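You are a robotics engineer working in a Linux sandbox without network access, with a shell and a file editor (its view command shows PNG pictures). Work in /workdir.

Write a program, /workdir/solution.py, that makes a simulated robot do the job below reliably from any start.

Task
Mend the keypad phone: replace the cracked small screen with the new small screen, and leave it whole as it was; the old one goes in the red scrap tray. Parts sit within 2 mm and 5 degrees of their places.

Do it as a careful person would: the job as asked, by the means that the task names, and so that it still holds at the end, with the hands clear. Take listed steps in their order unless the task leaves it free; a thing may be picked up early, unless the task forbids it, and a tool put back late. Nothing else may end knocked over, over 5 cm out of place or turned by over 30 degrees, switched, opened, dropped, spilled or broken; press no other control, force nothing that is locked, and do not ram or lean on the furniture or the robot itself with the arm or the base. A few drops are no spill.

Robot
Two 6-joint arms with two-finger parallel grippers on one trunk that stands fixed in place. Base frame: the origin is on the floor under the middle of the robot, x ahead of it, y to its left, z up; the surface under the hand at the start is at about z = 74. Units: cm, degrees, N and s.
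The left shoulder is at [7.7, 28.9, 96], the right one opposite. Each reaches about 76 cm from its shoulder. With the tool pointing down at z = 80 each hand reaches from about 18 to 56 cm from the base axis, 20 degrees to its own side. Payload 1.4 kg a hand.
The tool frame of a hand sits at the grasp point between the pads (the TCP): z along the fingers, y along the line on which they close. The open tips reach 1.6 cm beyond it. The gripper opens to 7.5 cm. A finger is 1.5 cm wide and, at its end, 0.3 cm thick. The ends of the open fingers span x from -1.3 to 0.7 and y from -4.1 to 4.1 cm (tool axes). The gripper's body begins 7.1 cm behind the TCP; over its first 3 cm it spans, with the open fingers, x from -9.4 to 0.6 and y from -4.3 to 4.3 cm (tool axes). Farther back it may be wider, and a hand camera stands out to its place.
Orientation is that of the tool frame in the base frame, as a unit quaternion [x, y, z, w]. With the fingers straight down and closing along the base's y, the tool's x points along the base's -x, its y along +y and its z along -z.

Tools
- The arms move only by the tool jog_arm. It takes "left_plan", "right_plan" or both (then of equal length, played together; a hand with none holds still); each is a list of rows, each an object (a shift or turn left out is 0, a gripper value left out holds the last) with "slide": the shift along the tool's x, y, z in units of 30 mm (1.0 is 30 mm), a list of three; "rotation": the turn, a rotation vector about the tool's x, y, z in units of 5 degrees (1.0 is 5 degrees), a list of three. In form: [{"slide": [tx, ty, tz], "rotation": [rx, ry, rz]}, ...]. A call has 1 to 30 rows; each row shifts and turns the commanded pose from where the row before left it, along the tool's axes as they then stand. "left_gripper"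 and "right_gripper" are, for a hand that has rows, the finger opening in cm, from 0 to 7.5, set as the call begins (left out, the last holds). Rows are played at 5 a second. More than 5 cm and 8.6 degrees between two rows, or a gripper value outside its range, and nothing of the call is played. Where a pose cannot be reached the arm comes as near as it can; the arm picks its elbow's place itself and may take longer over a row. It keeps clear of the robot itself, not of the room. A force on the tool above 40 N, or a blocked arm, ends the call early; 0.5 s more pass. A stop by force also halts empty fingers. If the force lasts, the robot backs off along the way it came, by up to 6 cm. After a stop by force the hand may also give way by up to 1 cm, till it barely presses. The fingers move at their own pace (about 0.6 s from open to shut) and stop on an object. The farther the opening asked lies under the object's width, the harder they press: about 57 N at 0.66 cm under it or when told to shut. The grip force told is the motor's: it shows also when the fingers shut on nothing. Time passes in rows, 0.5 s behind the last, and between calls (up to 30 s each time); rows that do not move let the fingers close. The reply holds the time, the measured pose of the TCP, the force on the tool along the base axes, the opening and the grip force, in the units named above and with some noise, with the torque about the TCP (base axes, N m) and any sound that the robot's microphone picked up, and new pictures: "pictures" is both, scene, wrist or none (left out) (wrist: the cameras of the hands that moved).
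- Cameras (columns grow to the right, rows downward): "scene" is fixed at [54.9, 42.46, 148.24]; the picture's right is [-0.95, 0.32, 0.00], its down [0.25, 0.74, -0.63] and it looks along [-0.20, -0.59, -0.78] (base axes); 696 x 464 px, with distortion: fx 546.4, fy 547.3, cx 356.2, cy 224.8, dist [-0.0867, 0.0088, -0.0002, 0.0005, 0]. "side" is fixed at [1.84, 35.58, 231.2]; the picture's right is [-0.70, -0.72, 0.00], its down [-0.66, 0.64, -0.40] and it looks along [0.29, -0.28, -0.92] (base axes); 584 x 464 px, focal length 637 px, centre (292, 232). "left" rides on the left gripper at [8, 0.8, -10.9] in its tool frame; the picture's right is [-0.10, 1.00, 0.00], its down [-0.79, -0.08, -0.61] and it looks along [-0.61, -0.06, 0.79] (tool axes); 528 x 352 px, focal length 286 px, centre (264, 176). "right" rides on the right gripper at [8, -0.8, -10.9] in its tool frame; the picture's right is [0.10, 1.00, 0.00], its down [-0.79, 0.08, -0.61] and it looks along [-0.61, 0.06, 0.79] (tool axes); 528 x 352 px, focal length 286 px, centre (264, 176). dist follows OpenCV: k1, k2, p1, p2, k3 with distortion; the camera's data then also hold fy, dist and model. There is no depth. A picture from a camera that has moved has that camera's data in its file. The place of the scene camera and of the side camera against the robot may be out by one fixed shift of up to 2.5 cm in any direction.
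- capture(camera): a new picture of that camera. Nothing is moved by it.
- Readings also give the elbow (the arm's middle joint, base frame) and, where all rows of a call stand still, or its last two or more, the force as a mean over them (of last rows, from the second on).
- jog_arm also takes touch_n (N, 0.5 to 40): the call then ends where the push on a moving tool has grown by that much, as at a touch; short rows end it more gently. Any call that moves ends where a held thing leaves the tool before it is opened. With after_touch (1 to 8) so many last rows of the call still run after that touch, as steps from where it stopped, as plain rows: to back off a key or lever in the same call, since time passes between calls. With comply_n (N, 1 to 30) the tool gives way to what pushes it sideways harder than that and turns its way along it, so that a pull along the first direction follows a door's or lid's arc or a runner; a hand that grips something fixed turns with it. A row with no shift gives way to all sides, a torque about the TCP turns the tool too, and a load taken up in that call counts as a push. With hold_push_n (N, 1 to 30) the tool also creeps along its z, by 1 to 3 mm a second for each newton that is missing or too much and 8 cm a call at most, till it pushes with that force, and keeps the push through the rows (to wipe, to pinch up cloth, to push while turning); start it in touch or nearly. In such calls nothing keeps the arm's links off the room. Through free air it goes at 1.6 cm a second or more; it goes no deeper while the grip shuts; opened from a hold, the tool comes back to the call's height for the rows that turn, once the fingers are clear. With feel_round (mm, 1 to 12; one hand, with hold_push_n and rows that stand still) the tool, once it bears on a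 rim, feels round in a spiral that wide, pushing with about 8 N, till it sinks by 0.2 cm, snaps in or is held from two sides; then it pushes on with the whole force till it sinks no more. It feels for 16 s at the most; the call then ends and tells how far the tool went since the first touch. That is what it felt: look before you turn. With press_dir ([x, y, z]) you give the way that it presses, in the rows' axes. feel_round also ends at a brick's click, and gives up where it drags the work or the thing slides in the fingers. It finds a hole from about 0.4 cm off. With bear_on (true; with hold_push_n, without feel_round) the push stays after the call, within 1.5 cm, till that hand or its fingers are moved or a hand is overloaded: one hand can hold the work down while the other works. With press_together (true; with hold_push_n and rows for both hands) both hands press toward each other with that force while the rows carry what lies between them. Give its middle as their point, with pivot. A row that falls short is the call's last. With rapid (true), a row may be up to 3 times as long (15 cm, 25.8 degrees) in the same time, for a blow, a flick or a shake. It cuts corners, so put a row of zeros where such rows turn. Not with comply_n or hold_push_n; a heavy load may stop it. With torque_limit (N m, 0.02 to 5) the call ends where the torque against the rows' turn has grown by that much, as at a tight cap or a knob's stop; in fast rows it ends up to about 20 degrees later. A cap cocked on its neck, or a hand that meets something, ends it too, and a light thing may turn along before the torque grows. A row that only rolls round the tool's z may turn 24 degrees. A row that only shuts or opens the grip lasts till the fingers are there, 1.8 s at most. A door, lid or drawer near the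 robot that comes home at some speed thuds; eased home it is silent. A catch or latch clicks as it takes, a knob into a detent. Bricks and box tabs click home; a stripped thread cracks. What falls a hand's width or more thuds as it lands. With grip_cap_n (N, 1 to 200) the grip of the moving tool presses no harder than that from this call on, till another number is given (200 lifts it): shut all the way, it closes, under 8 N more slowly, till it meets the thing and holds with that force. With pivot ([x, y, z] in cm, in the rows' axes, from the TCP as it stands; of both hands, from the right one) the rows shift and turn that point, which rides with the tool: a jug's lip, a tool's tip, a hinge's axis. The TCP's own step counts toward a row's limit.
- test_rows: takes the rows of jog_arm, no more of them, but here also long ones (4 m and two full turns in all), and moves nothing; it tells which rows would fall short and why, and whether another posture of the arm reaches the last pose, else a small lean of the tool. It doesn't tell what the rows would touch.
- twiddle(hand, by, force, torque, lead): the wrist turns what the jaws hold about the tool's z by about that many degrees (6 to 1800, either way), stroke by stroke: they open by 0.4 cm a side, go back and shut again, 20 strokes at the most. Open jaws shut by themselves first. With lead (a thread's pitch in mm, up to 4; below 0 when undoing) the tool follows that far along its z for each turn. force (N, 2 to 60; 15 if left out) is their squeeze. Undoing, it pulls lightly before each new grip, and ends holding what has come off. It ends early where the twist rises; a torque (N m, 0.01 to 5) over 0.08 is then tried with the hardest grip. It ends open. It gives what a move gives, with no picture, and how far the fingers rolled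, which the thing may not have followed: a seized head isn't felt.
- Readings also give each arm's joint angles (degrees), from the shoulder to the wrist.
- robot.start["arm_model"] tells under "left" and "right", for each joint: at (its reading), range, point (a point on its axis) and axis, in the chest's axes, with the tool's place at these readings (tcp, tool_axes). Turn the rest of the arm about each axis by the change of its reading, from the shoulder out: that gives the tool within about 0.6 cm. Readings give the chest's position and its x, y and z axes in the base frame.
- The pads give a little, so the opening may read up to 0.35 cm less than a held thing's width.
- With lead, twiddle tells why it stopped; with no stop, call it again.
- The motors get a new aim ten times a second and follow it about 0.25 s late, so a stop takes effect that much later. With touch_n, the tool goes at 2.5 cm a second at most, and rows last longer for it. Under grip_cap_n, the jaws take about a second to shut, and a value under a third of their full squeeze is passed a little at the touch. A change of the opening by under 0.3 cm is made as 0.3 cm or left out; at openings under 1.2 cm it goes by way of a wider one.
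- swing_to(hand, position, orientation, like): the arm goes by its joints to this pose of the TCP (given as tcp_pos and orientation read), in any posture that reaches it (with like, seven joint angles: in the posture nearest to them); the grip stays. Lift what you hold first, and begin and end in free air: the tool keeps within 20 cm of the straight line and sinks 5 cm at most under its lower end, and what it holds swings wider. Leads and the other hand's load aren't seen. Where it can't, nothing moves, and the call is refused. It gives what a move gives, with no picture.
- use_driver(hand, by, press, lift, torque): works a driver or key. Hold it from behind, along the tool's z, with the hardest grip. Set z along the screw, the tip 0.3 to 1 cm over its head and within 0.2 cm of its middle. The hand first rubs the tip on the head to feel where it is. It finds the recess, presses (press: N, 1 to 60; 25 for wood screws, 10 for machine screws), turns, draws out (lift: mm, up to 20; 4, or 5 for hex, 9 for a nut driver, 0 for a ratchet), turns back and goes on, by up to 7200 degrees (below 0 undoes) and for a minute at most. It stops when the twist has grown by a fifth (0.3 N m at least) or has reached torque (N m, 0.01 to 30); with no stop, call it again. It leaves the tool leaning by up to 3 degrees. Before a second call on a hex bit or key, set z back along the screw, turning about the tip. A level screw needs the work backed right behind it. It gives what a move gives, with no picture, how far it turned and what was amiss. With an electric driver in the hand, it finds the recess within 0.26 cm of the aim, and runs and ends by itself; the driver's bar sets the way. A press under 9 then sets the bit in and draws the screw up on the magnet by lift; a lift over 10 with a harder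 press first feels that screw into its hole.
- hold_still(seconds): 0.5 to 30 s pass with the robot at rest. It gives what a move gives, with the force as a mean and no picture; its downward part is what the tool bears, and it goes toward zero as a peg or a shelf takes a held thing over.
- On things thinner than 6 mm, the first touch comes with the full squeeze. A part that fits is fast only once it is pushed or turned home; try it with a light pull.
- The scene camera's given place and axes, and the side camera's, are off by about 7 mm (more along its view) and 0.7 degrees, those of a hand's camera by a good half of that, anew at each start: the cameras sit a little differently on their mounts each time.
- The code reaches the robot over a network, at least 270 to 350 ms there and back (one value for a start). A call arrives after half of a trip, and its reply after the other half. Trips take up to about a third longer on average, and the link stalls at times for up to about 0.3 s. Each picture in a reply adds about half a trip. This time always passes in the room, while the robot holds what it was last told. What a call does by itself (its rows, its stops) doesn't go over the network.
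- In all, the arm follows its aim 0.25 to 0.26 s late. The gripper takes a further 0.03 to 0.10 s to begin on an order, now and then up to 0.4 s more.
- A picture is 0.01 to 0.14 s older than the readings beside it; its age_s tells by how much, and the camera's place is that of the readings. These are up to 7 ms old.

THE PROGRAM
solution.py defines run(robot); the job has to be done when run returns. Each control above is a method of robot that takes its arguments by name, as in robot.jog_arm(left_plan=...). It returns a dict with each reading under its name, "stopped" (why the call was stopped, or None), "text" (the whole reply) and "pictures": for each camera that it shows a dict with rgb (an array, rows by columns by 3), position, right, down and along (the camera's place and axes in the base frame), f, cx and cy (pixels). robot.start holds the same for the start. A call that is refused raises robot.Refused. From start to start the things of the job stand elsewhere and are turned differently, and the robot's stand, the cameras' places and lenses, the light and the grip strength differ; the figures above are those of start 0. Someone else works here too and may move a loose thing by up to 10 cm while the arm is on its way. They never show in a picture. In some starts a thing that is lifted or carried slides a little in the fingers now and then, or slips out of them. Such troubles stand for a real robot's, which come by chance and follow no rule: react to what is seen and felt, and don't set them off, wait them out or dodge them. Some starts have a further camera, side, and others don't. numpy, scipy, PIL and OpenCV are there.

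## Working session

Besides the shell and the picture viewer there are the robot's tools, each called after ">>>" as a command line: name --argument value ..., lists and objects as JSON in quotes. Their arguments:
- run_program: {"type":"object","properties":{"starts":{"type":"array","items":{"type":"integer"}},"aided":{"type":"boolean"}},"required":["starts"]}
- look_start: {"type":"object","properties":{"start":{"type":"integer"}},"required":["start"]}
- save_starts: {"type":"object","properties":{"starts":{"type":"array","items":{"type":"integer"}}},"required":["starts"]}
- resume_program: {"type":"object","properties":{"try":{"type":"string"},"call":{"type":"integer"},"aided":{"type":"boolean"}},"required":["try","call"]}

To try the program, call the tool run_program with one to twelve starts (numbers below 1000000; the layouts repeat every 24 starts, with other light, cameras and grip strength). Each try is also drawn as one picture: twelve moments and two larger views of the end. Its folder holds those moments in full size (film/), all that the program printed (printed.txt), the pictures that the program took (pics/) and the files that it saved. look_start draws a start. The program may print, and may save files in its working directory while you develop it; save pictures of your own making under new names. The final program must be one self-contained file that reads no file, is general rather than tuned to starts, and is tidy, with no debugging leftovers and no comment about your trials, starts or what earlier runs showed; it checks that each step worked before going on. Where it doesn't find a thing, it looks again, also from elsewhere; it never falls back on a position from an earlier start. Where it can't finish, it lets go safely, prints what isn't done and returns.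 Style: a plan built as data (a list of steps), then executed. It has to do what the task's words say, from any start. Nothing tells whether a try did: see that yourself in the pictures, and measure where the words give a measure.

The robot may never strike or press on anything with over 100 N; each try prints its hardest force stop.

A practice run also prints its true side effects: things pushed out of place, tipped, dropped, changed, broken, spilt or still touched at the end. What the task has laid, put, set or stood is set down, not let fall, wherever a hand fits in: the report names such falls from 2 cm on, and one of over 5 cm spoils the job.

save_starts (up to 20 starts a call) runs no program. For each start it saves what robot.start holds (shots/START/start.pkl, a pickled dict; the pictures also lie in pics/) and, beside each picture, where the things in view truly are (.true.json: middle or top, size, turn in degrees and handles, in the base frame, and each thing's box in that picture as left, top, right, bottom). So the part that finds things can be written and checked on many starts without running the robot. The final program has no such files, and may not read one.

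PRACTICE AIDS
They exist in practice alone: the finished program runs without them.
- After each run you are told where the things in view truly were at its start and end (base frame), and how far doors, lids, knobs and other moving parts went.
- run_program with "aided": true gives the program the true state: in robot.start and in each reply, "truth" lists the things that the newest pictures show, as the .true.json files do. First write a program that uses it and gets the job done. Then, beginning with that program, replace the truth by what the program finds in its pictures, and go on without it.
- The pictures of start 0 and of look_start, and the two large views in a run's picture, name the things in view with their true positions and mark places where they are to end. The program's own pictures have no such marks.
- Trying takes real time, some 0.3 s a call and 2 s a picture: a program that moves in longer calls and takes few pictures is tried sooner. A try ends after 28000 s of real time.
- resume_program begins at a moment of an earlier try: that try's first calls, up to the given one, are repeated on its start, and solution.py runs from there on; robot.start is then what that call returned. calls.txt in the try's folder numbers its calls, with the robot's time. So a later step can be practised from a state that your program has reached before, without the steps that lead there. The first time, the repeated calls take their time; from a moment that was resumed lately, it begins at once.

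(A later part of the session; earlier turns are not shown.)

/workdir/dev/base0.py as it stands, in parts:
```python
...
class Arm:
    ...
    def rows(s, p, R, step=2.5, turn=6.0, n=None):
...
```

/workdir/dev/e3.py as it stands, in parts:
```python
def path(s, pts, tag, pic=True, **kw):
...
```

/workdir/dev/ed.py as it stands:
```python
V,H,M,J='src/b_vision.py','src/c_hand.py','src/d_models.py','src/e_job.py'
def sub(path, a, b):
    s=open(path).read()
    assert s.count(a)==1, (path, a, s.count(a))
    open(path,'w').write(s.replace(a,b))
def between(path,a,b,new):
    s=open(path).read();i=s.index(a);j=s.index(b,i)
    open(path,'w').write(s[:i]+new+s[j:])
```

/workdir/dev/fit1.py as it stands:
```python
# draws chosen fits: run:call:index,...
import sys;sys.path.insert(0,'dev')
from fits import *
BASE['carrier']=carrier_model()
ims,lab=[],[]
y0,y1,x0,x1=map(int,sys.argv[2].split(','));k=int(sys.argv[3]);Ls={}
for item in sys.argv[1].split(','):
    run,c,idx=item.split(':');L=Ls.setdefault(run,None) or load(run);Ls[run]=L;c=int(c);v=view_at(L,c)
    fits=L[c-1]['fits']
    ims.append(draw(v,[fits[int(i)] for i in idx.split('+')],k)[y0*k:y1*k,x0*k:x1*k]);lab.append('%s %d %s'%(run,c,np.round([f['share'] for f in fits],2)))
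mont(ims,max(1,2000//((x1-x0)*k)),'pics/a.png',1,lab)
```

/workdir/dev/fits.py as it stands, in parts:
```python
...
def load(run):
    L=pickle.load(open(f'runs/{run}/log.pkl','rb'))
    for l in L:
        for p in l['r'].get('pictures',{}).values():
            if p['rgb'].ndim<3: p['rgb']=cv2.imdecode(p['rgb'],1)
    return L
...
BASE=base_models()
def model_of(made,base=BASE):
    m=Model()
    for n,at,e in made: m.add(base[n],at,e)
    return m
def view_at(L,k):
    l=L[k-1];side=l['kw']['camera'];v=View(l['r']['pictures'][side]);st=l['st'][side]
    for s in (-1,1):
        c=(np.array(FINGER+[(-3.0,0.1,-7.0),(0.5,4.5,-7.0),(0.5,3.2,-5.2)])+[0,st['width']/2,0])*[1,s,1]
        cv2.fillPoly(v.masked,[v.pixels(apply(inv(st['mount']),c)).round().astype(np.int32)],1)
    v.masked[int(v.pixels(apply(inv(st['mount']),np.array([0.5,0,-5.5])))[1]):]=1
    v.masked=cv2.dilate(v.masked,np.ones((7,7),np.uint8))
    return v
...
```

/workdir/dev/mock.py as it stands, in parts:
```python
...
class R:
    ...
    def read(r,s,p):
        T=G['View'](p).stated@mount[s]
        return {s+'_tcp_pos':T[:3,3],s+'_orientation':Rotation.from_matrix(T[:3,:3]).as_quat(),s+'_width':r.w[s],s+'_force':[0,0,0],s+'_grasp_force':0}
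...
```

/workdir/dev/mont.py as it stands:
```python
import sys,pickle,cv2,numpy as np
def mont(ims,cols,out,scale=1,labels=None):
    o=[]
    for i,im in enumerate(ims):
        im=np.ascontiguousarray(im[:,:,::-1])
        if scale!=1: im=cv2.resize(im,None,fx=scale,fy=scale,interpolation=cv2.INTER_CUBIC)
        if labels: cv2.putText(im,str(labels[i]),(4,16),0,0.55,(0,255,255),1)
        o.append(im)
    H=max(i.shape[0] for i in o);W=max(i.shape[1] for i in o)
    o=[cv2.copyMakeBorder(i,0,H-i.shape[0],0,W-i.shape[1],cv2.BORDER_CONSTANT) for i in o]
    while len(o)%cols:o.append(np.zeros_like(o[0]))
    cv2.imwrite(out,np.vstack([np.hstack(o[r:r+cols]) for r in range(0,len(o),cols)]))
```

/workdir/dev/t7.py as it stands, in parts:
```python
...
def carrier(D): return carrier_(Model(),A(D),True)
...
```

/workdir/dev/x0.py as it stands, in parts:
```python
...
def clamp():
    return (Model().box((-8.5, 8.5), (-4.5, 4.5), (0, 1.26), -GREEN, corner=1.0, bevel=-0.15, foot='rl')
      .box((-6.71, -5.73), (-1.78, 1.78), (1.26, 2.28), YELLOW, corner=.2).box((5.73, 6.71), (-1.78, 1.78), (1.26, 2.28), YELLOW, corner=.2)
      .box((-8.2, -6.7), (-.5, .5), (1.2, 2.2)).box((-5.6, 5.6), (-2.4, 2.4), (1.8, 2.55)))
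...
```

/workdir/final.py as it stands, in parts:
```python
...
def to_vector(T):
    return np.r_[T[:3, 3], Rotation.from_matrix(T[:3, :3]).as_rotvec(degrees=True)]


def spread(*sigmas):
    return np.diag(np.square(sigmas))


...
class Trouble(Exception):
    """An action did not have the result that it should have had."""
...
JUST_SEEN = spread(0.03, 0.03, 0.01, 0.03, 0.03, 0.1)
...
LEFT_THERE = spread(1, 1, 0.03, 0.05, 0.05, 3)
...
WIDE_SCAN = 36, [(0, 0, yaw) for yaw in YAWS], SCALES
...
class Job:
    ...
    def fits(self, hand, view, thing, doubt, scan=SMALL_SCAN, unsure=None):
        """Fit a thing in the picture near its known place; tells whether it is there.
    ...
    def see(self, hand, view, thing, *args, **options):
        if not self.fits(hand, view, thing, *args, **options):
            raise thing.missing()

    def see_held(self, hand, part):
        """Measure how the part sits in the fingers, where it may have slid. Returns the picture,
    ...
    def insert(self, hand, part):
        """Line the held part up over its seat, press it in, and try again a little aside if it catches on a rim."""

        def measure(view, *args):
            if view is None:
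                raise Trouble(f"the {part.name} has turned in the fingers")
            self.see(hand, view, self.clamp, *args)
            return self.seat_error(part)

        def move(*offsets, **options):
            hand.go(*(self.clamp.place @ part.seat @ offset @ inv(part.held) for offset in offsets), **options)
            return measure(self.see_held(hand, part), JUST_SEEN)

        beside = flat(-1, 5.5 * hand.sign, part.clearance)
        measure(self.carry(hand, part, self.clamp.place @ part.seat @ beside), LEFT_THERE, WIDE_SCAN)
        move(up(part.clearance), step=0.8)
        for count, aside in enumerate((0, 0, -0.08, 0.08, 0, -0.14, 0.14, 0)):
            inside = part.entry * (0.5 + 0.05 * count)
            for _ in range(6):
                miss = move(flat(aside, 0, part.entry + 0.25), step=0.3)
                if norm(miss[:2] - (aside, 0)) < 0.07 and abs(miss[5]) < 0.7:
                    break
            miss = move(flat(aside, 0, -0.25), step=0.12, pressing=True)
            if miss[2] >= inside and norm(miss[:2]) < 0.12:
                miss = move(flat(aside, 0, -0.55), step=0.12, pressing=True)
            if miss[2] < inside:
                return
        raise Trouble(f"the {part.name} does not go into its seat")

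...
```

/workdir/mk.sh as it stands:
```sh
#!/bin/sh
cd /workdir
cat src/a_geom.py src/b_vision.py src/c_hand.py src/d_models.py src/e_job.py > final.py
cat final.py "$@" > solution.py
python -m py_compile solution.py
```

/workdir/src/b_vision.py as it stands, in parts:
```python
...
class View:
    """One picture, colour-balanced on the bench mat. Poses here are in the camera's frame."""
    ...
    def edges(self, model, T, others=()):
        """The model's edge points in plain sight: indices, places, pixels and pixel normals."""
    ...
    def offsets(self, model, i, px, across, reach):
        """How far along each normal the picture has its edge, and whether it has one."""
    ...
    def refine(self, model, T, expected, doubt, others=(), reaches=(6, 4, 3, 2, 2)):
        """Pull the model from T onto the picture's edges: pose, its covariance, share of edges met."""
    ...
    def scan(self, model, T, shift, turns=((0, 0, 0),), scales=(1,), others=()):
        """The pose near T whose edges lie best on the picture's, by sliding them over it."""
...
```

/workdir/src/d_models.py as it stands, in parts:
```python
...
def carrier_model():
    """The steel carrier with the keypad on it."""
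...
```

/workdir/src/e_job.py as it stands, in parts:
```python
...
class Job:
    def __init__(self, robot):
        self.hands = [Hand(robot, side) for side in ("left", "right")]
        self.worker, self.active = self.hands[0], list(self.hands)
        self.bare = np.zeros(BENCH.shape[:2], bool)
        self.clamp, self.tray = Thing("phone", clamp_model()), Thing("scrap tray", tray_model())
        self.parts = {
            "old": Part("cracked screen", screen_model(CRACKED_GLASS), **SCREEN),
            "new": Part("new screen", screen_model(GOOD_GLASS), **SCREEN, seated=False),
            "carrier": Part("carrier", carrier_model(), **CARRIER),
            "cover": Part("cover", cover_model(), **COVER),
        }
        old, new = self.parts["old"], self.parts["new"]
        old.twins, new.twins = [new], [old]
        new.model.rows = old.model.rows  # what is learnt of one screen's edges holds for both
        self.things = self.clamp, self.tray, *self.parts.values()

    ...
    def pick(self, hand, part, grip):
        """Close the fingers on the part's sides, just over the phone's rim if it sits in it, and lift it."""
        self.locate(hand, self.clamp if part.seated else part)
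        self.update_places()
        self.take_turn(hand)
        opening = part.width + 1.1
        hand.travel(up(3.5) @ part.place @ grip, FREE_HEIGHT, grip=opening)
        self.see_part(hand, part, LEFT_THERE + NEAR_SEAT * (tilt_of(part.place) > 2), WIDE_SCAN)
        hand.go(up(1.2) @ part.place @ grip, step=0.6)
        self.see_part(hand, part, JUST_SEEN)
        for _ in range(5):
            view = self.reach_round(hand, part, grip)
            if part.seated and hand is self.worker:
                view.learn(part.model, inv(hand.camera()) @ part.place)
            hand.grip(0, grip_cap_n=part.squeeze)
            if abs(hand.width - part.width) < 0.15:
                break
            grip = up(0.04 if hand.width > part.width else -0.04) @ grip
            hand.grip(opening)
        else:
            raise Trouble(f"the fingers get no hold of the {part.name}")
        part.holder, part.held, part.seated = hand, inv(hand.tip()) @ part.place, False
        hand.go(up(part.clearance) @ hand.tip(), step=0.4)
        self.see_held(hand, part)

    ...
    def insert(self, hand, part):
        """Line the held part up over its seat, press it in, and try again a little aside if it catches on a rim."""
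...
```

```bash
cd /workdir && cat > dev/cedges.py <<'E'
import sys,glob,collections;sys.path.insert(0,'dev')
from fits import *
np.set_printoptions(precision=2,suppress=True,linewidth=170)
items=[]
for pre in '023','026','032':
  for f in sorted(glob.glob(f'runs/{pre}*/log.pkl')):
    run=f.split('/')[1];L=load(run)
    for k,l in enumerate(L,1):
        fs=[x for x in l['fits'] if x['made'][0][0]=='carrier']
        ph=[x for x in l['fits'] if x['made'][0][0]=='phone' and any(m[0]=='carrier' and m[2] for m in x['made']) and not any(m[0]=='cover' for m in x['made'])]
        if l['call']!='capture': continue
        side=l['kw']['camera'];held=abs(l['st'][side]['width']-3.96)<.15
        if fs and fs[0]['share']>.5: items.append(dict(run=run,k=k,kind='held' if held else 'loose',pic=l['r']['pictures'][side],masked=view_at(L,k).masked,T=fs[0]['T'],share=fs[0]['share'],others=[x['T'] for x in fs[1:]]))
pickle.dump(items,open('dev/carrier.pkl','wb'));print(len(items))
E
python dev/cedges.py; cat > dev/cedges2.py <<'E'
import sys,collections;sys.path.insert(0,'dev')
from fits import *
np.set_printoptions(precision=2,suppress=True,linewidth=170)
items=pickle.load(open('dev/carrier.pkl','rb'));m=carrier_model()
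E=collections.defaultdict(lambda:collections.defaultdict(list))
for it in items:
    v=View(it['pic']);v.masked=it['masked']
    i,P,px,n=v.edges(m,it['T']);d,ok=v.offsets(m,i,px,n,2)
    for e in np.unique(m.edge[i]):
        s=m.edge[i]==e
        E[e][it['kind']].append((s.sum(),ok[s].mean(),(ok[s]&(abs(d[s])<.8)).mean(),np.median(d[s&ok]) if (s&ok).any() else np.nan))
for e in sorted(E):
    r=m.rows[m.edge==e];txt=''
    for kind in 'held','loose':
        a=np.array(E[e][kind])
        if len(a): txt+=' | n%3.0f found %.2f met %.2f off %s'%(a[:,0].mean(),a[:,1].mean(),a[:,2].mean(),np.nanpercentile(a[:,3],[10,50,90]))
    print('L' if abs(r[0,3])>.5 else 'x',r[:,:3].mean(0),txt)
E
python dev/cedges2.py
```

```text
538
x [ 4.92 -0.    0.57]  | n 13 found 1.00 met 0.99 off [-0.39 -0.11  0.14] | n 13 found 0.99 met 0.99 off [-0.4  -0.11  0.21]
L [ 2.61 -1.46  0.57]  | n 22 found 0.98 met 0.81 off [-0.69 -0.09  0.58] | n 22 found 0.99 met 0.83 off [-1.25 -0.14  0.07]
L [2.61 1.46 0.57]  | n 22 found 0.99 met 0.85 off [-0.45  0.06  0.52] | n 22 found 0.98 met 0.88 off [-0.89 -0.06  0.15]
x [ 5.27 -0.    0.57]  | n 19 found 0.97 met 0.87 off [-0.3   0.07  0.39] | n 19 found 0.98 met 0.93 off [-0.24  0.06  0.4 ]
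L [ 2.63 -2.05  0.57]  | n 13 found 0.89 met 0.68 off [-0.72 -0.17  0.33] | n 25 found 1.00 met 0.97 off [-0.35 -0.1   0.11]
L [2.63 2.05 0.57]  | n 12 found 0.98 met 0.90 off [-0.45  0.03  0.34] | n 25 found 1.00 met 0.99 off [-0.14  0.03  0.32]
L [-2.6  -1.98  0.73]  | n 16 found 1.00 met 0.65 off [-1.06 -0.22  0.78] | n 23 found 1.00 met 0.80 off [-0.96 -0.31  0.45]
L [-2.6   1.98  0.73]  | n 16 found 1.00 met 0.81 off [-0.83 -0.21  0.44] | n 23 found 1.00 met 0.87 off [-0.76 -0.21  0.3 ]
x [-5.19  0.    0.57]  | n 18 found 1.00 met 0.95 off [-0.61 -0.26 -0.02] | n 17 found 1.00 met 0.94 off [-0.68 -0.37 -0.06]
x [-4.66  0.    1.14]  | n 14 found 1.00 met 0.94 off [0.14 0.35 0.73] | n 14 found 1.00 met 0.96 off [0.11 0.34 0.68]
L [-2.6  -1.56  1.14]  | n 16 found 1.00 met 1.00 off [-0.21  0.01  0.31] | n 19 found 1.00 met 1.00 off [-0.13  0.03  0.24]
L [-2.6   1.56  1.14]  | n 17 found 1.00 met 1.00 off [-0.17  0.01  0.3 ] | n 19 found 1.00 met 1.00 off [-0.18  0.02  0.28]
x [-1.67  1.04  1.14]  | n  4 found 1.00 met 1.00 off [-0.2  -0.    0.21] | n  4 found 0.99 met 0.97 off [-0.24 -0.06  0.09]
x [-1.13  1.04  1.14]  | n  4 found 1.00 met 0.99 off [-0.5  -0.24 -0.04] | n  4 found 0.99 met 0.98 off [-0.56 -0.31 -0.1 ]
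L [-3.15  0.53  1.14]  | n 14 found 1.00 met 1.00 off [-0.17 -0.06  0.09] | n 14 found 1.00 met 1.00 off [-0.17 -0.06  0.06]
x [-1.67 -1.05  1.14]  | n  4 found 1.00 met 1.00 off [0.04 0.26 0.41] | n  4 found 0.99 met 0.99 off [-0.    0.22  0.4 ]
x [-1.13 -1.05  1.14]  | n  4 found 1.00 met 1.00 off [-0.21  0.    0.19] | n  4 found 1.00 met 0.99 off [-0.25 -0.04  0.19]
L [-3.15 -0.53  1.14]  | n 14 found 1.00 met 1.00 off [-0.17 -0.05  0.07] | n 14 found 1.00 met 1.00 off [-0.16 -0.03  0.1 ]
x [-3.94  0.    1.14]  | n 14 found 1.00 met 1.00 off [-0.43 -0.25 -0.1 ] | n 14 found 1.00 met 1.00 off [-0.46 -0.27 -0.12]
x [-3.19  0.    1.14]  | n 14 found 1.00 met 1.00 off [-0.39 -0.17 -0.06] | n 14 found 1.00 met 1.00 off [-0.38 -0.19 -0.07]
x [-2.43  0.    1.14]  | n 14 found 1.00 met 1.00 off [-0.36 -0.14 -0.01] | n 14 found 1.00 met 1.00 off [-0.35 -0.15 -0.04]
```

```bash
cd /workdir && cat > dev/cedges3.py <<'E'
import sys,collections;sys.path.insert(0,'dev')
from fits import *
np.set_printoptions(precision=2,suppress=True,linewidth=170)
items=pickle.load(open('dev/carrier.pkl','rb'));m=carrier_model()
R=collections.defaultdict(list);runs=collections.defaultdict(list)
for it in items:
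    v=View(it['pic']);v.masked=it['masked']
    T,_,s=v.refine(m,it['T'],it['T'],spread(0.06, 0.04, 0.06, 0.2, 0.6, 0.2),reaches=(4,3,2,2))
    wrong=[v.refine(m,o,o,spread(0.5, 0.1, 0.5, 3, 8, 3)) for o in it['others']]
    wrong=[w[2] for w in wrong if norm(to_vector(inv(T)@w[0])[:3])>0.25]
    R[it['kind']].append((it['share'],s,*to_vector(inv(it['T'])@T),max(wrong,default=np.nan)))
    if it['kind']=='held': runs[it['run']].append((it['share'],s))
for k,a in R.items():
    a=np.array(a);print(k,'logged',np.percentile(a[:,0],[0,1,5,50]),'plain',np.percentile(a[:,1],[0,1,5,50]),'wrong',np.nanpercentile(a[:,8],[50,90,100]),'\n  shift mean',a[:,2:8].mean(0),'sd',a[:,2:8].std(0))
print(sorted((round(float(np.min(a,0)[1]),2),round(float(np.min(a,0)[0]),2),r) for r,a in runs.items())[:6])
E
python dev/cedges3.py; cat dev/evalspot.txt | tail -7
```

```text
held logged [0.51 0.56 0.6  0.75] plain [0.58 0.65 0.71 0.92] wrong [0.54 0.61 0.66] 
  shift mean [-0.    0.   -0.    0.   -0.07  0.03] sd [0.02 0.01 0.01 0.05 0.08 0.1 ]
loose logged [0.58 0.61 0.68 0.82] plain [0.57 0.64 0.69 0.99] wrong [1. 1. 1.] 
  shift mean [ 0.    0.   -0.01  0.01 -0.09  0.03] sd [0.02 0.01 0.01 0.05 0.11 0.06]
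[(0.58, 0.63, '023_start31'), (0.61, 0.64, '032_start137'), (0.64, 0.57, '026_start72'), (0.65, 0.57, '032_start123'), (0.66, 0.6, '023_start39'), (0.66, 0.62, '023_start42')]
(33, 3, 'left') [ 39.32   0.5    0.18  65.75 -20.25]
(31, 3, 'left') [ 40.04   0.52   0.32  55.5  -48.  ]
104 true pct [0.37 0.38 0.4  0.41 0.44 0.49 0.71] decoy [0.23 0.26 0.28 0.29 0.3 ] lost 0
(26, 7, 'left') [55.06  0.37  0.23 33.75 15.25]
(64, 5, 'left') [ 35.63   0.38   0.28  65.75 -29.25]
(22, 7, 'left') [ 59.94   0.38   0.23  29.75 -19.25]
(64, 7, 'left') [48.91  0.39  0.23 35.5  17.75]
```

```bash
cd /workdir && pgrep -af evalspot | head -3; cat > dev/cedges4.py <<'E'
import sys,glob,collections;sys.path.insert(0,'dev')
from fits import *
np.set_printoptions(precision=3,suppress=True,linewidth=170)
R=collections.defaultdict(list)
for pre in '026','032':
  for f in sorted(glob.glob(f'runs/{pre}*/log.pkl')):
    run=f.split('/')[1];L=load(run)
    for k,l in enumerate(L,1):
        if l['call']!='capture' or not l['fits'] or k%2: continue
        x=l['fits'][0];name=x['made'][0][0];side=l['kw']['camera']
        if name in('cover','new screen') and abs(l['st'][side]['width']-{'cover':4.7}.get(name,3.1))<.15 and x['share']>.5:
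            T,_,s=view_at(L,k).refine(BASE[name],x['T'],x['T'],spread(0.2, 0.1, 0.2, 0.2, 0.6, 0.2),reaches=(4,3,2,2))
            R[name].append((x['share'],s,*to_vector(inv(x['T'])@T)))
for k,a in R.items():
    a=np.array(a);print(k,len(a),'logged',np.percentile(a[:,0],[0,1,5,50]),'plain',np.percentile(a[:,1],[0,1,5,50]),'\n  shift mean',a[:,2:8].mean(0),'sd',a[:,2:8].std(0))
E
python dev/cedges4.py
```

```text
cover 115 logged [0.667 0.699 0.787 0.945] plain [0.68  0.707 0.796 0.96 ] 
  shift mean [-0.013  0.002  0.008 -0.02   0.041  0.02 ] sd [0.013 0.003 0.012 0.027 0.048 0.032]
new screen 114 logged [0.95  0.977 1.    1.   ] plain [0.75  0.83  0.848 1.   ] 
  shift mean [-0.006  0.001  0.004  0.004  0.108  0.009] sd [0.029 0.005 0.015 0.011 0.166 0.016]
```

```bash
cd /workdir && python - <<'E'
exec(open('dev/ed.py').read())
sub(J,'''            if part.seated and hand is self.worker:
''','''            if part.seated and part.twins:  # it shows how its twin has to look in this seat
''')
sub(J,'''        new.model.rows = old.model.rows  # what is learnt of one screen's edges holds for both''','''        new.model.rows = old.model.rows  # what is learnt of one screen's edges holds for both''')
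E
./mk.sh dev/spy.py; sleep 120; tail -7 dev/evalspot.txt
```

```text
(33, 3, 'left') [ 39.32   0.5    0.18  65.75 -20.25]
(31, 3, 'left') [ 40.04   0.52   0.32  55.5  -48.  ]
104 true pct [0.37 0.38 0.4  0.41 0.44 0.49 0.71] decoy [0.23 0.26 0.28 0.29 0.3 ] lost 0
(26, 7, 'left') [55.06  0.37  0.23 33.75 15.25]
(64, 5, 'left') [ 35.63   0.38   0.28  65.75 -29.25]
(22, 7, 'left') [ 59.94   0.38   0.23  29.75 -19.25]
(64, 7, 'left') [48.91  0.39  0.23 35.5  17.75]
```

>>> run_program --starts '[200,201,202,203,204,205,206,207,208,209,210,211]'

```text
start 200: the program ran to its end; ended at 311 s after 203 calls; force stops 0; side effects: none; picture: runs/033_start200/film.png
truly, at the start (base frame, cm): new small screen middle [49.8, 17.9, 75.3], turned -69.0 degrees; steel carrier middle [51.0, -6.0, 76.9], turned -90.0 degrees; keypad middle [48.4, -6.0, 77.4], turned -90.0 degrees; keypad phone body middle [51.0, -6.0, 76.3], turned -90.0 degrees; blue phone cover middle [51.0, -6.0, 77.0], turned -90.0 degrees; cracked small screen middle [53.6, -6.0, 76.8], turned -90.0 degrees; red scrap tray top [52.2, -25.2, 74.4], turned -119.0 degrees; blue parts tray middle [49.8, 17.9, 74.5], turned -69.0 degrees; red scrap tray middle [52.2, -25.2, 74.5], turned -119.0 degrees; phone clamp middle [51.0, -6.0, 75.2], turned -90.0 degrees
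truly, at the end (base frame, cm): new small screen middle [53.6, -6.0, 76.8], turned -90.0 degrees; steel carrier middle [51.0, -6.0, 76.9], turned -90.0 degrees; keypad middle [48.4, -6.0, 77.4], turned -90.0 degrees; keypad phone body middle [51.0, -6.0, 76.3], turned -90.0 degrees; blue phone cover middle [51.0, -6.0, 77.0], turned -90.0 degrees; cracked small screen middle [52.3, -25.4, 74.6], turned -86.0 degrees; red scrap tray top [52.2, -25.2, 74.4], turned -119.0 degrees; blue parts tray middle [49.8, 17.9, 74.5], turned -69.0 degrees; red scrap tray middle [52.2, -25.2, 74.5], turned -119.0 degrees; phone clamp middle [51.0, -6.0, 75.2], turned -90.0 degrees
The phone is mended.

start 201: the program ran to its end; ended at 355 s after 233 calls; force stops 0; side effects: none; picture: runs/033_start201/film.png
truly, at the start (base frame, cm): new small screen middle [49.4, 22.6, 75.3], turned -69.0 degrees; steel carrier middle [51.0, 4.0, 76.9], turned -90.0 degrees; keypad middle [48.4, 4.0, 77.4], turned -90.0 degrees; keypad phone body middle [51.0, 4.0, 76.3], turned -90.0 degrees; blue phone cover middle [51.0, 4.0, 77.0], turned -90.0 degrees; cracked small screen middle [53.6, 4.0, 76.8], turned -90.0 degrees; red scrap tray top [44.8, -17.0, 74.4], turned -57.0 degrees; red scrap tray middle [44.8, -17.0, 74.5], turned -57.0 degrees; blue parts tray middle [49.4, 22.6, 74.5], turned -69.0 degrees; phone clamp middle [51.0, 4.0, 75.2], turned -90.0 degrees
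truly, at the end (base frame, cm): new small screen middle [53.6, 4.0, 76.8], turned -90.0 degrees; steel carrier middle [51.0, 4.0, 76.9], turned -90.0 degrees; keypad middle [48.4, 4.0, 77.4], turned -90.0 degrees; keypad phone body middle [51.0, 4.0, 76.3], turned -90.0 degrees; blue phone cover middle [51.0, 4.0, 77.0], turned -90.0 degrees; cracked small screen middle [44.8, -17.1, 74.6], turned -72.0 degrees; red scrap tray top [44.8, -17.0, 74.4], turned -57.0 degrees; red scrap tray middle [44.8, -17.0, 74.5], turned -57.0 degrees; blue parts tray middle [49.4, 22.6, 74.5], turned -69.0 degrees; phone clamp middle [51.0, 4.0, 75.2], turned -90.0 degrees
The phone is mended.

start 202: the program ran to its end; ended at 345 s after 223 calls; force stops 0; side effects: none; picture: runs/033_start202/film.png
truly, at the start (base frame, cm): new small screen middle [53.6, 24.8, 75.3], turned -110.0 degrees; steel carrier middle [51.0, 9.0, 76.9], turned -90.0 degrees; keypad middle [48.4, 9.0, 77.4], turned -90.0 degrees; keypad phone body middle [51.0, 9.0, 76.3], turned -90.0 degrees; blue phone cover middle [51.0, 9.0, 77.0], turned -90.0 degrees; cracked small screen middle [53.6, 9.0, 76.8], turned -90.0 degrees; red scrap tray top [52.7, -14.4, 74.4], turned -61.0 degrees; phone clamp middle [51.0, 9.0, 75.2], turned -90.0 degrees; blue parts tray middle [53.6, 24.8, 74.5], turned -110.0 degrees; red scrap tray middle [52.7, -14.4, 74.5], turned -61.0 degrees
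truly, at the end (base frame, cm): new small screen middle [53.6, 9.0, 76.8], turned -90.0 degrees; steel carrier middle [51.0, 9.0, 76.9], turned -90.0 degrees; keypad middle [48.4, 9.0, 77.4], turned -90.0 degrees; keypad phone body middle [51.0, 9.0, 76.3], turned -90.0 degrees; blue phone cover middle [51.0, 9.0, 77.0], turned -90.0 degrees; cracked small screen middle [52.8, -14.3, 74.6], turned -73.0 degrees; red scrap tray top [52.7, -14.4, 74.4], turned -61.0 degrees; blue parts tray middle [53.6, 24.8, 74.5], turned -110.0 degrees; red scrap tray middle [52.7, -14.4, 74.5], turned -61.0 degrees; phone clamp middle [51.0, 9.0, 75.2], turned -90.0 degrees
The phone is mended.

start 203: the program ran to its end; ended at 319 s after 211 calls; force stops 0; side effects: none; picture: runs/033_start203/film.png
truly, at the start (base frame, cm): new small screen middle [56.6, 14.2, 75.3], turned -106.0 degrees; steel carrier middle [51.0, -6.0, 76.9], turned -90.0 degrees; keypad middle [48.4, -6.0, 77.4], turned -90.0 degrees; keypad phone body middle [51.0, -6.0, 76.3], turned -90.0 degrees; blue phone cover middle [51.0, -6.0, 77.0], turned -90.0 degrees; cracked small screen middle [53.6, -6.0, 76.8], turned -90.0 degrees; red scrap tray top [45.7, -20.4, 74.4], turned -83.0 degrees; red scrap tray middle [45.7, -20.4, 74.5], turned -83.0 degrees; phone clamp middle [51.0, -6.0, 75.2], turned -90.0 degrees; blue parts tray middle [56.6, 14.2, 74.5], turned -106.0 degrees
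truly, at the end (base frame, cm): new small screen middle [53.6, -6.0, 76.8], turned -90.0 degrees; steel carrier middle [51.0, -6.0, 76.9], turned -90.0 degrees; keypad middle [48.4, -6.0, 77.4], turned -90.0 degrees; keypad phone body middle [51.0, -6.0, 76.3], turned -90.0 degrees; blue phone cover middle [51.0, -6.0, 77.0], turned -90.0 degrees; cracked small screen middle [45.8, -20.5, 74.6], turned -76.0 degrees; red scrap tray top [45.7, -20.4, 74.4], turned -83.0 degrees; red scrap tray middle [45.7, -20.4, 74.5], turned -83.0 degrees; phone clamp middle [51.0, -6.0, 75.2], turned -90.0 degrees; blue parts tray middle [56.6, 14.2, 74.5], turned -106.0 degrees
The phone is mended.

start 204: the program ran to its end; ended at 279 s after 178 calls; force stops 0; side effects: none; picture: runs/033_start204/film.png
truly, at the start (base frame, cm): new small screen middle [49.9, 27.5, 75.3], turned -94.0 degrees; steel carrier middle [51.0, 14.0, 76.9], turned -90.0 degrees; keypad middle [48.4, 14.0, 77.4], turned -90.0 degrees; keypad phone body middle [51.0, 14.0, 76.3], turned -90.0 degrees; blue phone cover middle [51.0, 14.0, 77.0], turned -90.0 degrees; cracked small screen middle [53.6, 14.0, 76.8], turned -90.0 degrees; red scrap tray top [45.8, -1.9, 74.4], turned -120.0 degrees; blue parts tray middle [49.9, 27.5, 74.5], turned -94.0 degrees; red scrap tray middle [45.8, -1.9, 74.5], turned -120.0 degrees; phone clamp middle [51.0, 14.0, 75.2], turned -90.0 degrees
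truly, at the end (base frame, cm): new small screen middle [53.6, 14.0, 76.8], turned -90.0 degrees; steel carrier middle [51.0, 14.0, 76.9], turned -90.0 degrees; keypad middle [48.4, 14.0, 77.4], turned -90.0 degrees; keypad phone body middle [51.0, 14.0, 76.3], turned -90.0 degrees; blue phone cover middle [51.0, 14.0, 77.0], turned -90.0 degrees; cracked small screen middle [45.8, -1.9, 74.6], turned -131.0 degrees; red scrap tray top [45.8, -1.9, 74.4], turned -120.0 degrees; blue parts tray middle [50.0, 27.5, 74.5], turned -94.0 degrees; phone clamp middle [51.0, 14.0, 75.2], turned -90.0 degrees; red scrap tray middle [45.8, -1.9, 74.5], turned -120.0 degrees
The phone is mended.

start 205: the program ran to its end; ended at 338 s after 232 calls; force stops 0; side effects: none; picture: runs/033_start205/film.png
truly, at the start (base frame, cm): new small screen middle [51.3, 19.2, 75.3], turned -65.0 degrees; steel carrier middle [51.0, -6.0, 76.9], turned -90.0 degrees; keypad middle [48.4, -6.0, 77.4], turned -90.0 degrees; keypad phone body middle [51.0, -6.0, 76.3], turned -90.0 degrees; blue phone cover middle [51.0, -6.0, 77.0], turned -90.0 degrees; cracked small screen middle [53.6, -6.0, 76.8], turned -90.0 degrees; red scrap tray top [49.8, -26.9, 74.4], turned -109.0 degrees; red scrap tray middle [49.8, -26.9, 74.5], turned -109.0 degrees; phone clamp middle [51.0, -6.0, 75.2], turned -90.0 degrees; blue parts tray middle [51.3, 19.2, 74.5], turned -65.0 degrees
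truly, at the end (base frame, cm): new small screen middle [53.6, -6.0, 76.8], turned -90.0 degrees; steel carrier middle [51.0, -6.0, 76.9], turned -90.0 degrees; keypad middle [48.4, -6.0, 77.4], turned -90.0 degrees; keypad phone body middle [51.0, -6.0, 76.3], turned -90.0 degrees; blue phone cover middle [51.0, -6.0, 77.0], turned -90.0 degrees; cracked small screen middle [49.8, -26.9, 74.6], turned -85.0 degrees; red scrap tray top [49.8, -26.9, 74.4], turned -109.0 degrees; red scrap tray middle [49.8, -26.9, 74.5], turned -109.0 degrees; blue parts tray middle [51.3, 19.2, 74.5], turned -65.0 degrees; phone clamp middle [51.0, -6.0, 75.2], turned -90.0 degrees
The phone is mended.

start 206: the program ran to its end; ended at 337 s after 213 calls; force stops 0; side effects: none; picture: runs/033_start206/film.png
truly, at the start (base frame, cm): new small screen middle [47.6, 28.7, 75.3], turned -79.0 degrees; steel carrier middle [51.0, 4.0, 76.9], turned -90.0 degrees; keypad middle [48.4, 4.0, 77.4], turned -90.0 degrees; keypad phone body middle [51.0, 4.0, 76.3], turned -90.0 degrees; blue phone cover middle [51.0, 4.0, 77.0], turned -90.0 degrees; cracked small screen middle [53.6, 4.0, 76.8], turned -90.0 degrees; red scrap tray top [52.4, -13.2, 74.4], turned -82.0 degrees; blue parts tray middle [47.6, 28.7, 74.5], turned -79.0 degrees; phone clamp middle [51.0, 4.0, 75.2], turned -90.0 degrees; red scrap tray middle [52.4, -13.2, 74.5], turned -82.0 degrees; keypad phone leaflet middle [74.0, 0.4, 87.3], turned -92.0 degrees
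truly, at the end (base frame, cm): new small screen middle [53.6, 4.0, 76.8], turned -90.0 degrees; steel carrier middle [51.0, 4.0, 76.9], turned -90.0 degrees; keypad middle [48.4, 4.0, 77.4], turned -90.0 degrees; keypad phone body middle [51.0, 4.0, 76.3], turned -90.0 degrees; blue phone cover middle [51.0, 4.0, 77.0], turned -90.0 degrees; cracked small screen middle [52.5, -13.2, 74.6], turned -73.0 degrees; red scrap tray top [52.4, -13.2, 74.4], turned -82.0 degrees; blue parts tray middle [47.6, 28.7, 74.5], turned -79.0 degrees; red scrap tray middle [52.4, -13.2, 74.5], turned -82.0 degrees; phone clamp middle [51.0, 4.0, 75.2], turned -90.0 degrees
The phone is mended.

start 207: the program ran to its end; ended at 369 s after 238 calls; force stops 0; side effects: none; picture: runs/033_start207/film.png
truly, at the start (base frame, cm): new small screen middle [50.4, 33.0, 75.3], turned -94.0 degrees; steel carrier middle [56.0, 14.0, 76.9], turned -90.0 degrees; keypad middle [53.4, 14.0, 77.4], turned -90.0 degrees; keypad phone body middle [56.0, 14.0, 76.3], turned -90.0 degrees; blue phone cover middle [56.0, 14.0, 77.0], turned -90.0 degrees; cracked small screen middle [58.6, 14.0, 76.8], turned -90.0 degrees; red scrap tray top [51.2, -8.2, 74.4], turned -73.0 degrees; red scrap tray middle [51.2, -8.2, 74.5], turned -73.0 degrees; blue parts tray middle [50.4, 33.0, 74.5], turned -94.0 degrees; phone clamp middle [56.0, 14.0, 75.2], turned -90.0 degrees
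truly, at the end (base frame, cm): new small screen middle [58.6, 14.0, 76.8], turned -90.0 degrees; steel carrier middle [56.0, 14.0, 76.9], turned -90.0 degrees; keypad middle [53.4, 14.0, 77.4], turned -90.0 degrees; keypad phone body middle [56.0, 14.0, 76.3], turned -90.0 degrees; blue phone cover middle [56.0, 14.0, 77.0], turned -90.0 degrees; cracked small screen middle [51.3, -8.1, 74.6], turned -67.0 degrees; red scrap tray top [51.2, -8.2, 74.4], turned -73.0 degrees; blue parts tray middle [50.4, 33.0, 74.5], turned -94.0 degrees; red scrap tray middle [51.2, -8.2, 74.5], turned -73.0 degrees; phone clamp middle [56.0, 14.0, 75.2], turned -90.0 degrees
put the cover back: the phone is not where it was
The phone is mended.

start 208: the program ran to its end; ended at 332 s after 215 calls; force stops 0; side effects: none; picture: runs/033_start208/film.png
truly, at the start (base frame, cm): new small screen middle [56.2, 22.9, 75.3], turned -76.0 degrees; steel carrier middle [51.0, 4.0, 76.9], turned -90.0 degrees; keypad middle [48.4, 4.0, 77.4], turned -90.0 degrees; keypad phone body middle [51.0, 4.0, 76.3], turned -90.0 degrees; blue phone cover middle [51.0, 4.0, 77.0], turned -90.0 degrees; cracked small screen middle [53.6, 4.0, 76.8], turned -90.0 degrees; red scrap tray top [48.7, -13.9, 74.4], turned -79.0 degrees; phone clamp middle [51.0, 4.0, 75.2], turned -90.0 degrees; blue parts tray middle [56.2, 22.9, 74.5], turned -76.0 degrees; red scrap tray middle [48.7, -13.9, 74.5], turned -79.0 degrees
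truly, at the end (base frame, cm): new small screen middle [53.6, 4.0, 76.8], turned -90.0 degrees; steel carrier middle [51.0, 4.0, 76.9], turned -90.0 degrees; keypad middle [48.4, 4.0, 77.4], turned -89.0 degrees; keypad phone body middle [51.0, 4.0, 76.3], turned -90.0 degrees; blue phone cover middle [51.0, 4.0, 77.0], turned -90.0 degrees; cracked small screen middle [48.8, -14.0, 74.6], turned -69.0 degrees; red scrap tray top [48.7, -13.9, 74.4], turned -79.0 degrees; red scrap tray middle [48.7, -13.9, 74.5], turned -79.0 degrees; blue parts tray middle [56.2, 22.9, 74.5], turned -76.0 degrees; phone clamp middle [51.0, 4.0, 75.2], turned -90.0 degrees
The phone is mended.

start 209: the program ran to its end; ended at 304 s after 206 calls; force stops 0; side effects: none; picture: runs/033_start209/film.png
truly, at the start (base frame, cm): new small screen middle [47.0, 26.3, 75.3], turned -124.0 degrees; steel carrier middle [51.0, 9.0, 76.9], turned -90.0 degrees; keypad middle [48.4, 9.0, 77.4], turned -90.0 degrees; keypad phone body middle [51.0, 9.0, 76.3], turned -90.0 degrees; blue phone cover middle [51.0, 9.0, 77.0], turned -90.0 degrees; cracked small screen middle [53.6, 9.0, 76.8], turned -90.0 degrees; red scrap tray top [46.9, -6.9, 74.4], turned -67.0 degrees; red scrap tray middle [46.9, -6.9, 74.5], turned -67.0 degrees; blue parts tray middle [47.0, 26.3, 74.5], turned -124.0 degrees; phone clamp middle [51.0, 9.0, 75.2], turned -90.0 degrees
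truly, at the end (base frame, cm): new small screen middle [53.6, 9.0, 76.8], turned -90.0 degrees; steel carrier middle [51.0, 9.0, 76.9], turned -90.0 degrees; keypad middle [48.4, 9.0, 77.4], turned -90.0 degrees; keypad phone body middle [51.0, 9.0, 76.3], turned -90.0 degrees; blue phone cover middle [51.0, 9.0, 77.0], turned -90.0 degrees; cracked small screen middle [46.9, -7.1, 74.6], turned -136.0 degrees; red scrap tray top [46.9, -6.9, 74.4], turned -67.0 degrees; blue parts tray middle [47.0, 26.3, 74.5], turned -124.0 degrees; red scrap tray middle [46.9, -6.9, 74.5], turned -67.0 degrees; phone clamp middle [51.0, 9.0, 75.2], turned -90.0 degrees
The phone is mended.

start 210: the program ran to its end; ended at 313 s after 225 calls; force stops 0; side effects: none; picture: runs/033_start210/film.png
truly, at the start (base frame, cm): new small screen middle [47.8, 19.2, 75.3], turned -91.0 degrees; keypad middle [48.4, -6.0, 77.4], turned -90.0 degrees; keypad phone body middle [51.0, -6.0, 76.3], turned -90.0 degrees; blue phone cover middle [51.0, -6.0, 77.0], turned -90.0 degrees; cracked small screen middle [53.6, -6.0, 76.8], turned -90.0 degrees; red scrap tray top [46.3, -24.1, 74.4], turned -92.0 degrees; red scrap tray middle [46.3, -24.1, 74.5], turned -92.0 degrees; phone clamp middle [51.0, -6.0, 75.2], turned -90.0 degrees; blue parts tray middle [47.8, 19.2, 74.5], turned -91.0 degrees; keypad phone leaflet middle [75.8, -12.5, 87.3], turned -104.0 degrees
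truly, at the end (base frame, cm): new small screen middle [53.6, -6.0, 76.8], turned -90.0 degrees; steel carrier middle [51.0, -6.0, 76.9], turned -90.0 degrees; keypad middle [48.4, -6.0, 77.4], turned -90.0 degrees; keypad phone body middle [51.0, -6.0, 76.3], turned -90.0 degrees; blue phone cover middle [51.0, -6.0, 77.0], turned -90.0 degrees; cracked small screen middle [46.4, -24.1, 74.6], turned -82.0 degrees; red scrap tray top [46.3, -24.1, 74.4], turned -92.0 degrees; red scrap tray middle [46.3, -24.1, 74.5], turned -92.0 degrees; blue parts tray middle [47.8, 19.2, 74.5], turned -91.0 degrees; phone clamp middle [51.0, -6.0, 75.2], turned -90.0 degrees
The phone is mended.

start 211: the program ran to its end; ended at 342 s after 221 calls; force stops 0; side effects: none; picture: runs/033_start211/film.png
truly, at the start (base frame, cm): new small screen middle [44.9, 39.1, 75.3], turned -118.0 degrees; steel carrier middle [51.0, 14.0, 76.9], turned -90.0 degrees; keypad middle [48.4, 14.0, 77.4], turned -90.0 degrees; keypad phone body middle [51.0, 14.0, 76.3], turned -90.0 degrees; blue phone cover middle [51.0, 14.0, 77.0], turned -90.0 degrees; cracked small screen middle [53.6, 14.0, 76.8], turned -90.0 degrees; red scrap tray top [54.5, -3.9, 74.4], turned -82.0 degrees; blue parts tray middle [44.9, 39.1, 74.5], turned -118.0 degrees; phone clamp middle [51.0, 14.0, 75.2], turned -90.0 degrees; red scrap tray middle [54.5, -3.9, 74.5], turned -82.0 degrees; keypad phone leaflet middle [78.1, 21.2, 87.3], turned -88.0 degrees
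truly, at the end (base frame, cm): new small screen middle [53.6, 14.0, 76.8], turned -90.0 degrees; steel carrier middle [51.0, 14.0, 76.9], turned -90.0 degrees; keypad middle [48.4, 14.0, 77.4], turned -90.0 degrees; keypad phone body middle [51.0, 14.0, 76.3], turned -90.0 degrees; blue phone cover middle [51.0, 14.0, 77.0], turned -90.0 degrees; cracked small screen middle [54.7, -3.9, 74.6], turned -65.0 degrees; red scrap tray top [54.5, -3.9, 74.4], turned -82.0 degrees; blue parts tray middle [44.9, 39.1, 74.5], turned -118.0 degrees; phone clamp middle [51.0, 14.0, 75.2], turned -90.0 degrees; red scrap tray middle [54.5, -3.9, 74.5], turned -82.0 degrees
The phone is mended.
```

```bash
cd /workdir && tail -7 dev/evalspot.txt; for r in runs/033* runs/032*; do echo -n "${r:14}: "; grep -A14 "== insert .* cover" $r/trace.txt | grep -E "see phone" | head -4 | sed -E 's/.*see phone ([0-9.]+).*cover \[ *([-0-9.]+) +([-0-9.]+) +([-0-9.]+).*/\1(\2 \4)/' | tr '\n' ' '; echo; done; grep -n -B6 "TROUBLE" runs/033_start207/trace.txt | cut -c1-150
```

```text
350 true pct [0.48 0.62 0.63 0.65 0.67 0.7  0.75] decoy [0.47 0.51 0.52 0.53 0.59] lost 0
(31, 3, 'left') [ 38.87   0.62   0.58  64.5  -36.25]
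(59, 17, 'left') [48.13  0.54  0.49 57.5  15.25]
(55, 3, 'left') [ 38.27   0.65   0.59  63.   -35.25]
(6, 16, 'right') [29.87  0.61  0.52 63.25 22.  ]
(30, 16, 'right') [27.98  0.61  0.5  48.   47.75]
(4, 11, 'left') [40.86  0.62  0.51 45.5  24.75]
200: 0.76(-1.12 1.67) 1.00(-0.07 1.85) 1.00(-0.01 0.77) 0.99(0.03 0.07) 
201: 0.72(-1.1 1.7) 1.00(0.12 1.75) 1.00(-0.05 0.74) 0.98(-0.08 0.66) 
202: 0.82(-1.01 1.78) 0.99(0.08 1.86) 0.97(-0.03 0.65) 0.79(0.04 0.1) 
203: 0.78(-0.96 1.83) 0.99(0.07 1.84) 0.99(-0.1 0.74) 0.99(-0.12 0.57) 
204: 0.80(-0.92 1.92) 0.92(0.14 1.91) 0.98(-0.05 0.68) 0.71(0.04 0.09) 
205: 0.83(-1.05 1.98) 0.75(0.14 1.78) 0.97(-0.14 0.68) 0.96(-0.05 0.62) 
206: 0.70(-1.12 1.79) 0.94(0.11 1.84) 0.99(-0.02 0.69) 0.98(0.03 0.1) 
207: 0.74(-1.14 1.85) 0.94(0.08 1.9) 0.00(-0.05 0.72) 0.76(-0.95 1.83) 
208: 0.72(-1.26 1.76) 0.95(0.14 1.8) 0.93(-0.08 0.75) 0.93(-0.03 0.69) 
209: 0.82(-1.17 1.88) 0.91(0.28 1.88) 0.98(-0.05 0.75) 0.99(0.04 0.13) 
210: 0.89(-1.07 1.84) 0.95(0.05 1.84) 0.99(0.01 0.73) 0.98(0.02 0.12) 
211: 0.82(-1.12 1.86) 0.93(0.17 1.76) 0.98(-0.05 0.67) 1.00(-0.06 0.67) 
104: 0.84(-1.25 1.63) 1.00(0.04 1.81) 0.96(-0.05 0.7) 0.97(-0. 0.11) 
105: 0.69(-1.14 1.7) 0.82(0.03 1.8) 0.90(0. 0.68) 0.92(0.02 0.1) 
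110: 0.78(-1.23 1.78) 0.94(0.17 1.74) 0.92(-0.14 0.78) 0.94(-0.03 0.75) 
116: 0.77(-1.11 1.88) 0.99(0.23 1.86) 0.94(-0.02 0.42) 0.97(0.04 0.13) 
118: 0.81(-0.83 1.8) 0.89(0.01 1.79) 0.93(-0.07 0.59) 0.96(-0.1 0.45) 
123: 0.82(-1.01 1.83) 0.99(0.21 1.86) 0.96(-0.01 0.78) 0.94(0.02 0.1) 
137: 0.82(-1.39 1.73) 0.95(0.18 1.79) 0.95(0.02 0.78) 0.99(0.04 0.09) 
144: 0.89(-1.12 2.04) 0.99(0.01 1.68) 1.00(-0.03 0.65) 0.99(0.12 0.7) 
150: 0.71(-1.17 1.73) 0.69(0.06 1.8) 0.00(-0.11 0.76) 0.83(-0.8 2.02) 
177: 0.75(-1.1 1.77) 0.89(0.06 2.03) 0.87(0.05 0.82) 0.89(-0.02 0.73) 
189: 0.77(-1.2 1.83) 0.92(0.11 1.71) 0.93(-0.06 0.73) 0.88(0.09 0.65) 
59: 0.77(-0.9 1.91) 1.00(-0.11 1.71) 1.00(-0.01 0.71) 0.99(0.04 0.1) 
137-#172 held cover 1.00  [-0.11 -0.03  0.   -0.18 -0.03  0.07] w 4.69 
138-#172 see phone 0.74  at [57.8  14.33 73.99  0.01 -0.04  4.99] cover [-1.14  5.36  1.85 -0.02 -0.43 -0.2 ] F [-1.5, 0.1, 0.8] 
139-#174 held cover 1.00  [-0.11 -0.03 -0.01 -0.21 -0.08  0.09] w 4.69 
140-#174 see phone 0.94  cover [ 0.08  0.22  1.9  -0.04 -0.3  -0.32] F [-1.8, 0.3, 0.8] 
141-#176 held cover 0.93  [-0.11 -0.03  0.   -0.22 -0.15  0.07] w 4.69 
142-#176 see phone 0.00  cover [-0.05 -0.04  0.72 -0.21 -0.12 -0.02] F [-1.0, 0.7, -0.2] 
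143:#176 !!TROUBLE the phone is not where it was
```

```bash
cd /workdir && python dev/fit1.py 033_start207:172:1,033_start207:174:1,033_start207:176:1,033_start206:$(grep -A14 "== insert .* cover" runs/033_start206/trace.txt | grep "see phone" | sed -n 2p | sed -E 's/#([0-9]+).*/\1/'):1 0,200,20,420 2
```

```text
(no output)
```

View /workdir/pics/a.png

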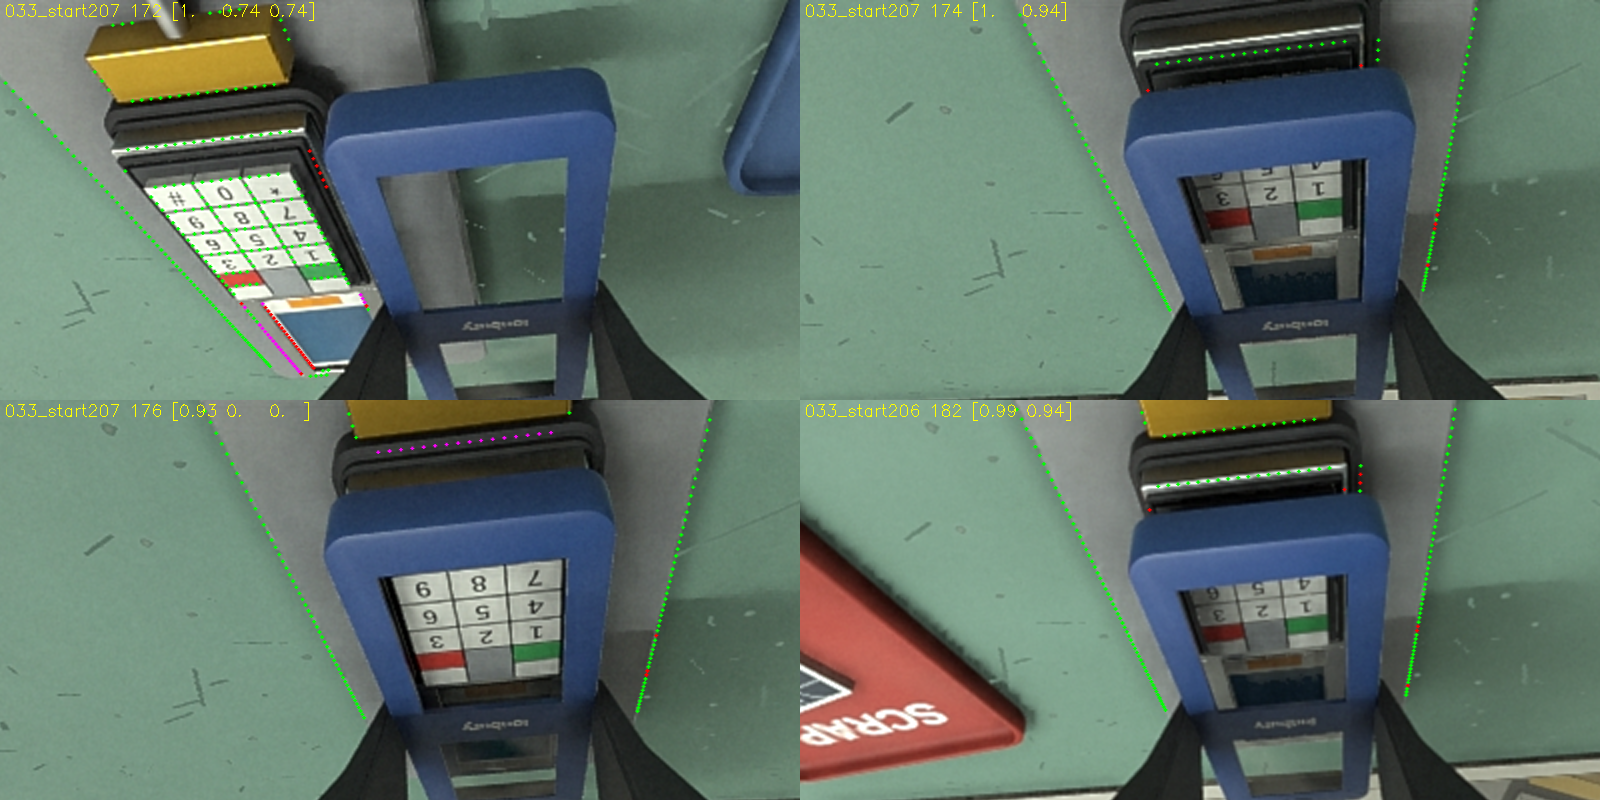

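```bash
cd /workdir && python - <<'E'
exec(open('dev/ed.py').read())
sub(J,'''        def measure(view, *args):
            if view is None:
                raise Trouble(f"the {part.name} has turned in the fingers")
            self.see(hand, view, self.clamp, *args)
''','''        def measure(view, just_seen):
            if view is None:
                raise Trouble(f"the {part.name} has turned in the fingers")
            if not (just_seen and self.fits(hand, view, self.clamp, JUST_SEEN)):
                self.see(hand, view, self.clamp, LEFT_THERE, WIDE_SCAN)
''')
sub(J,'return measure(self.see_held(hand, part), JUST_SEEN)','return measure(self.see_held(hand, part), just_seen=True)')
sub(J,'self.clamp.place @ part.seat @ beside), LEFT_THERE, WIDE_SCAN)','self.clamp.place @ part.seat @ beside), just_seen=False)')
E
./mk.sh dev/spy.py; for r in 033_start207 032_start150; do python dev/mock.py $r final.py > /dev/null 2>&1; grep -A34 "== insert .* cover" dev/mock_trace.txt | grep -E "see phone|TROUBLE" | head -4 | cut -c1-150; done
```

```text
(no output)
```

```bash
cd /workdir && tail -5 dev/mock_trace.txt | cut -c1-200; grep -c . dev/mock_trace.txt; cat > dev/t4.py <<'E'
import sys;sys.path.insert(0,'dev')
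from fits import *
np.set_printoptions(precision=2,suppress=True)
BASE['carrier']=carrier_model()
for run,k in ('033_start207',176),('032_start150',191):
    L=load(run);v=view_at(L,k);f=L[k-1]['fits'][1];m=model_of(f['made']);others=[(model_of(a),T) for a,T in f['others']]
    doubt=spread(1, 1, 0.1, 0.2, 0.2, 3)
    T=v.scan(m,f['T'],36,[(0,0,y) for y in(-8,-4,0,4,8)],(0.88,0.94,1,1.06,1.12),others=others)
    T,_,s=v.refine(m,T,f['T'],doubt,others)
    print(run,s,to_vector(inv(f['T'])@T))
E
python dev/t4.py
```

```text
  File "/workdir/dev/mock.py", line 27, in capture
    f=r.files.pop(0); assert camera in f[-10:],f
                             ^^^^^^^^^^^^^^^^^
AssertionError: runs/032_start150/pics/244_left.png

435
033_start207 0.0 [-0.   -0.   -0.   -0.03 -0.03 -0.01]
032_start150 0.0 [ 0.   -0.   -0.   -0.03 -0.   -0.02]
```

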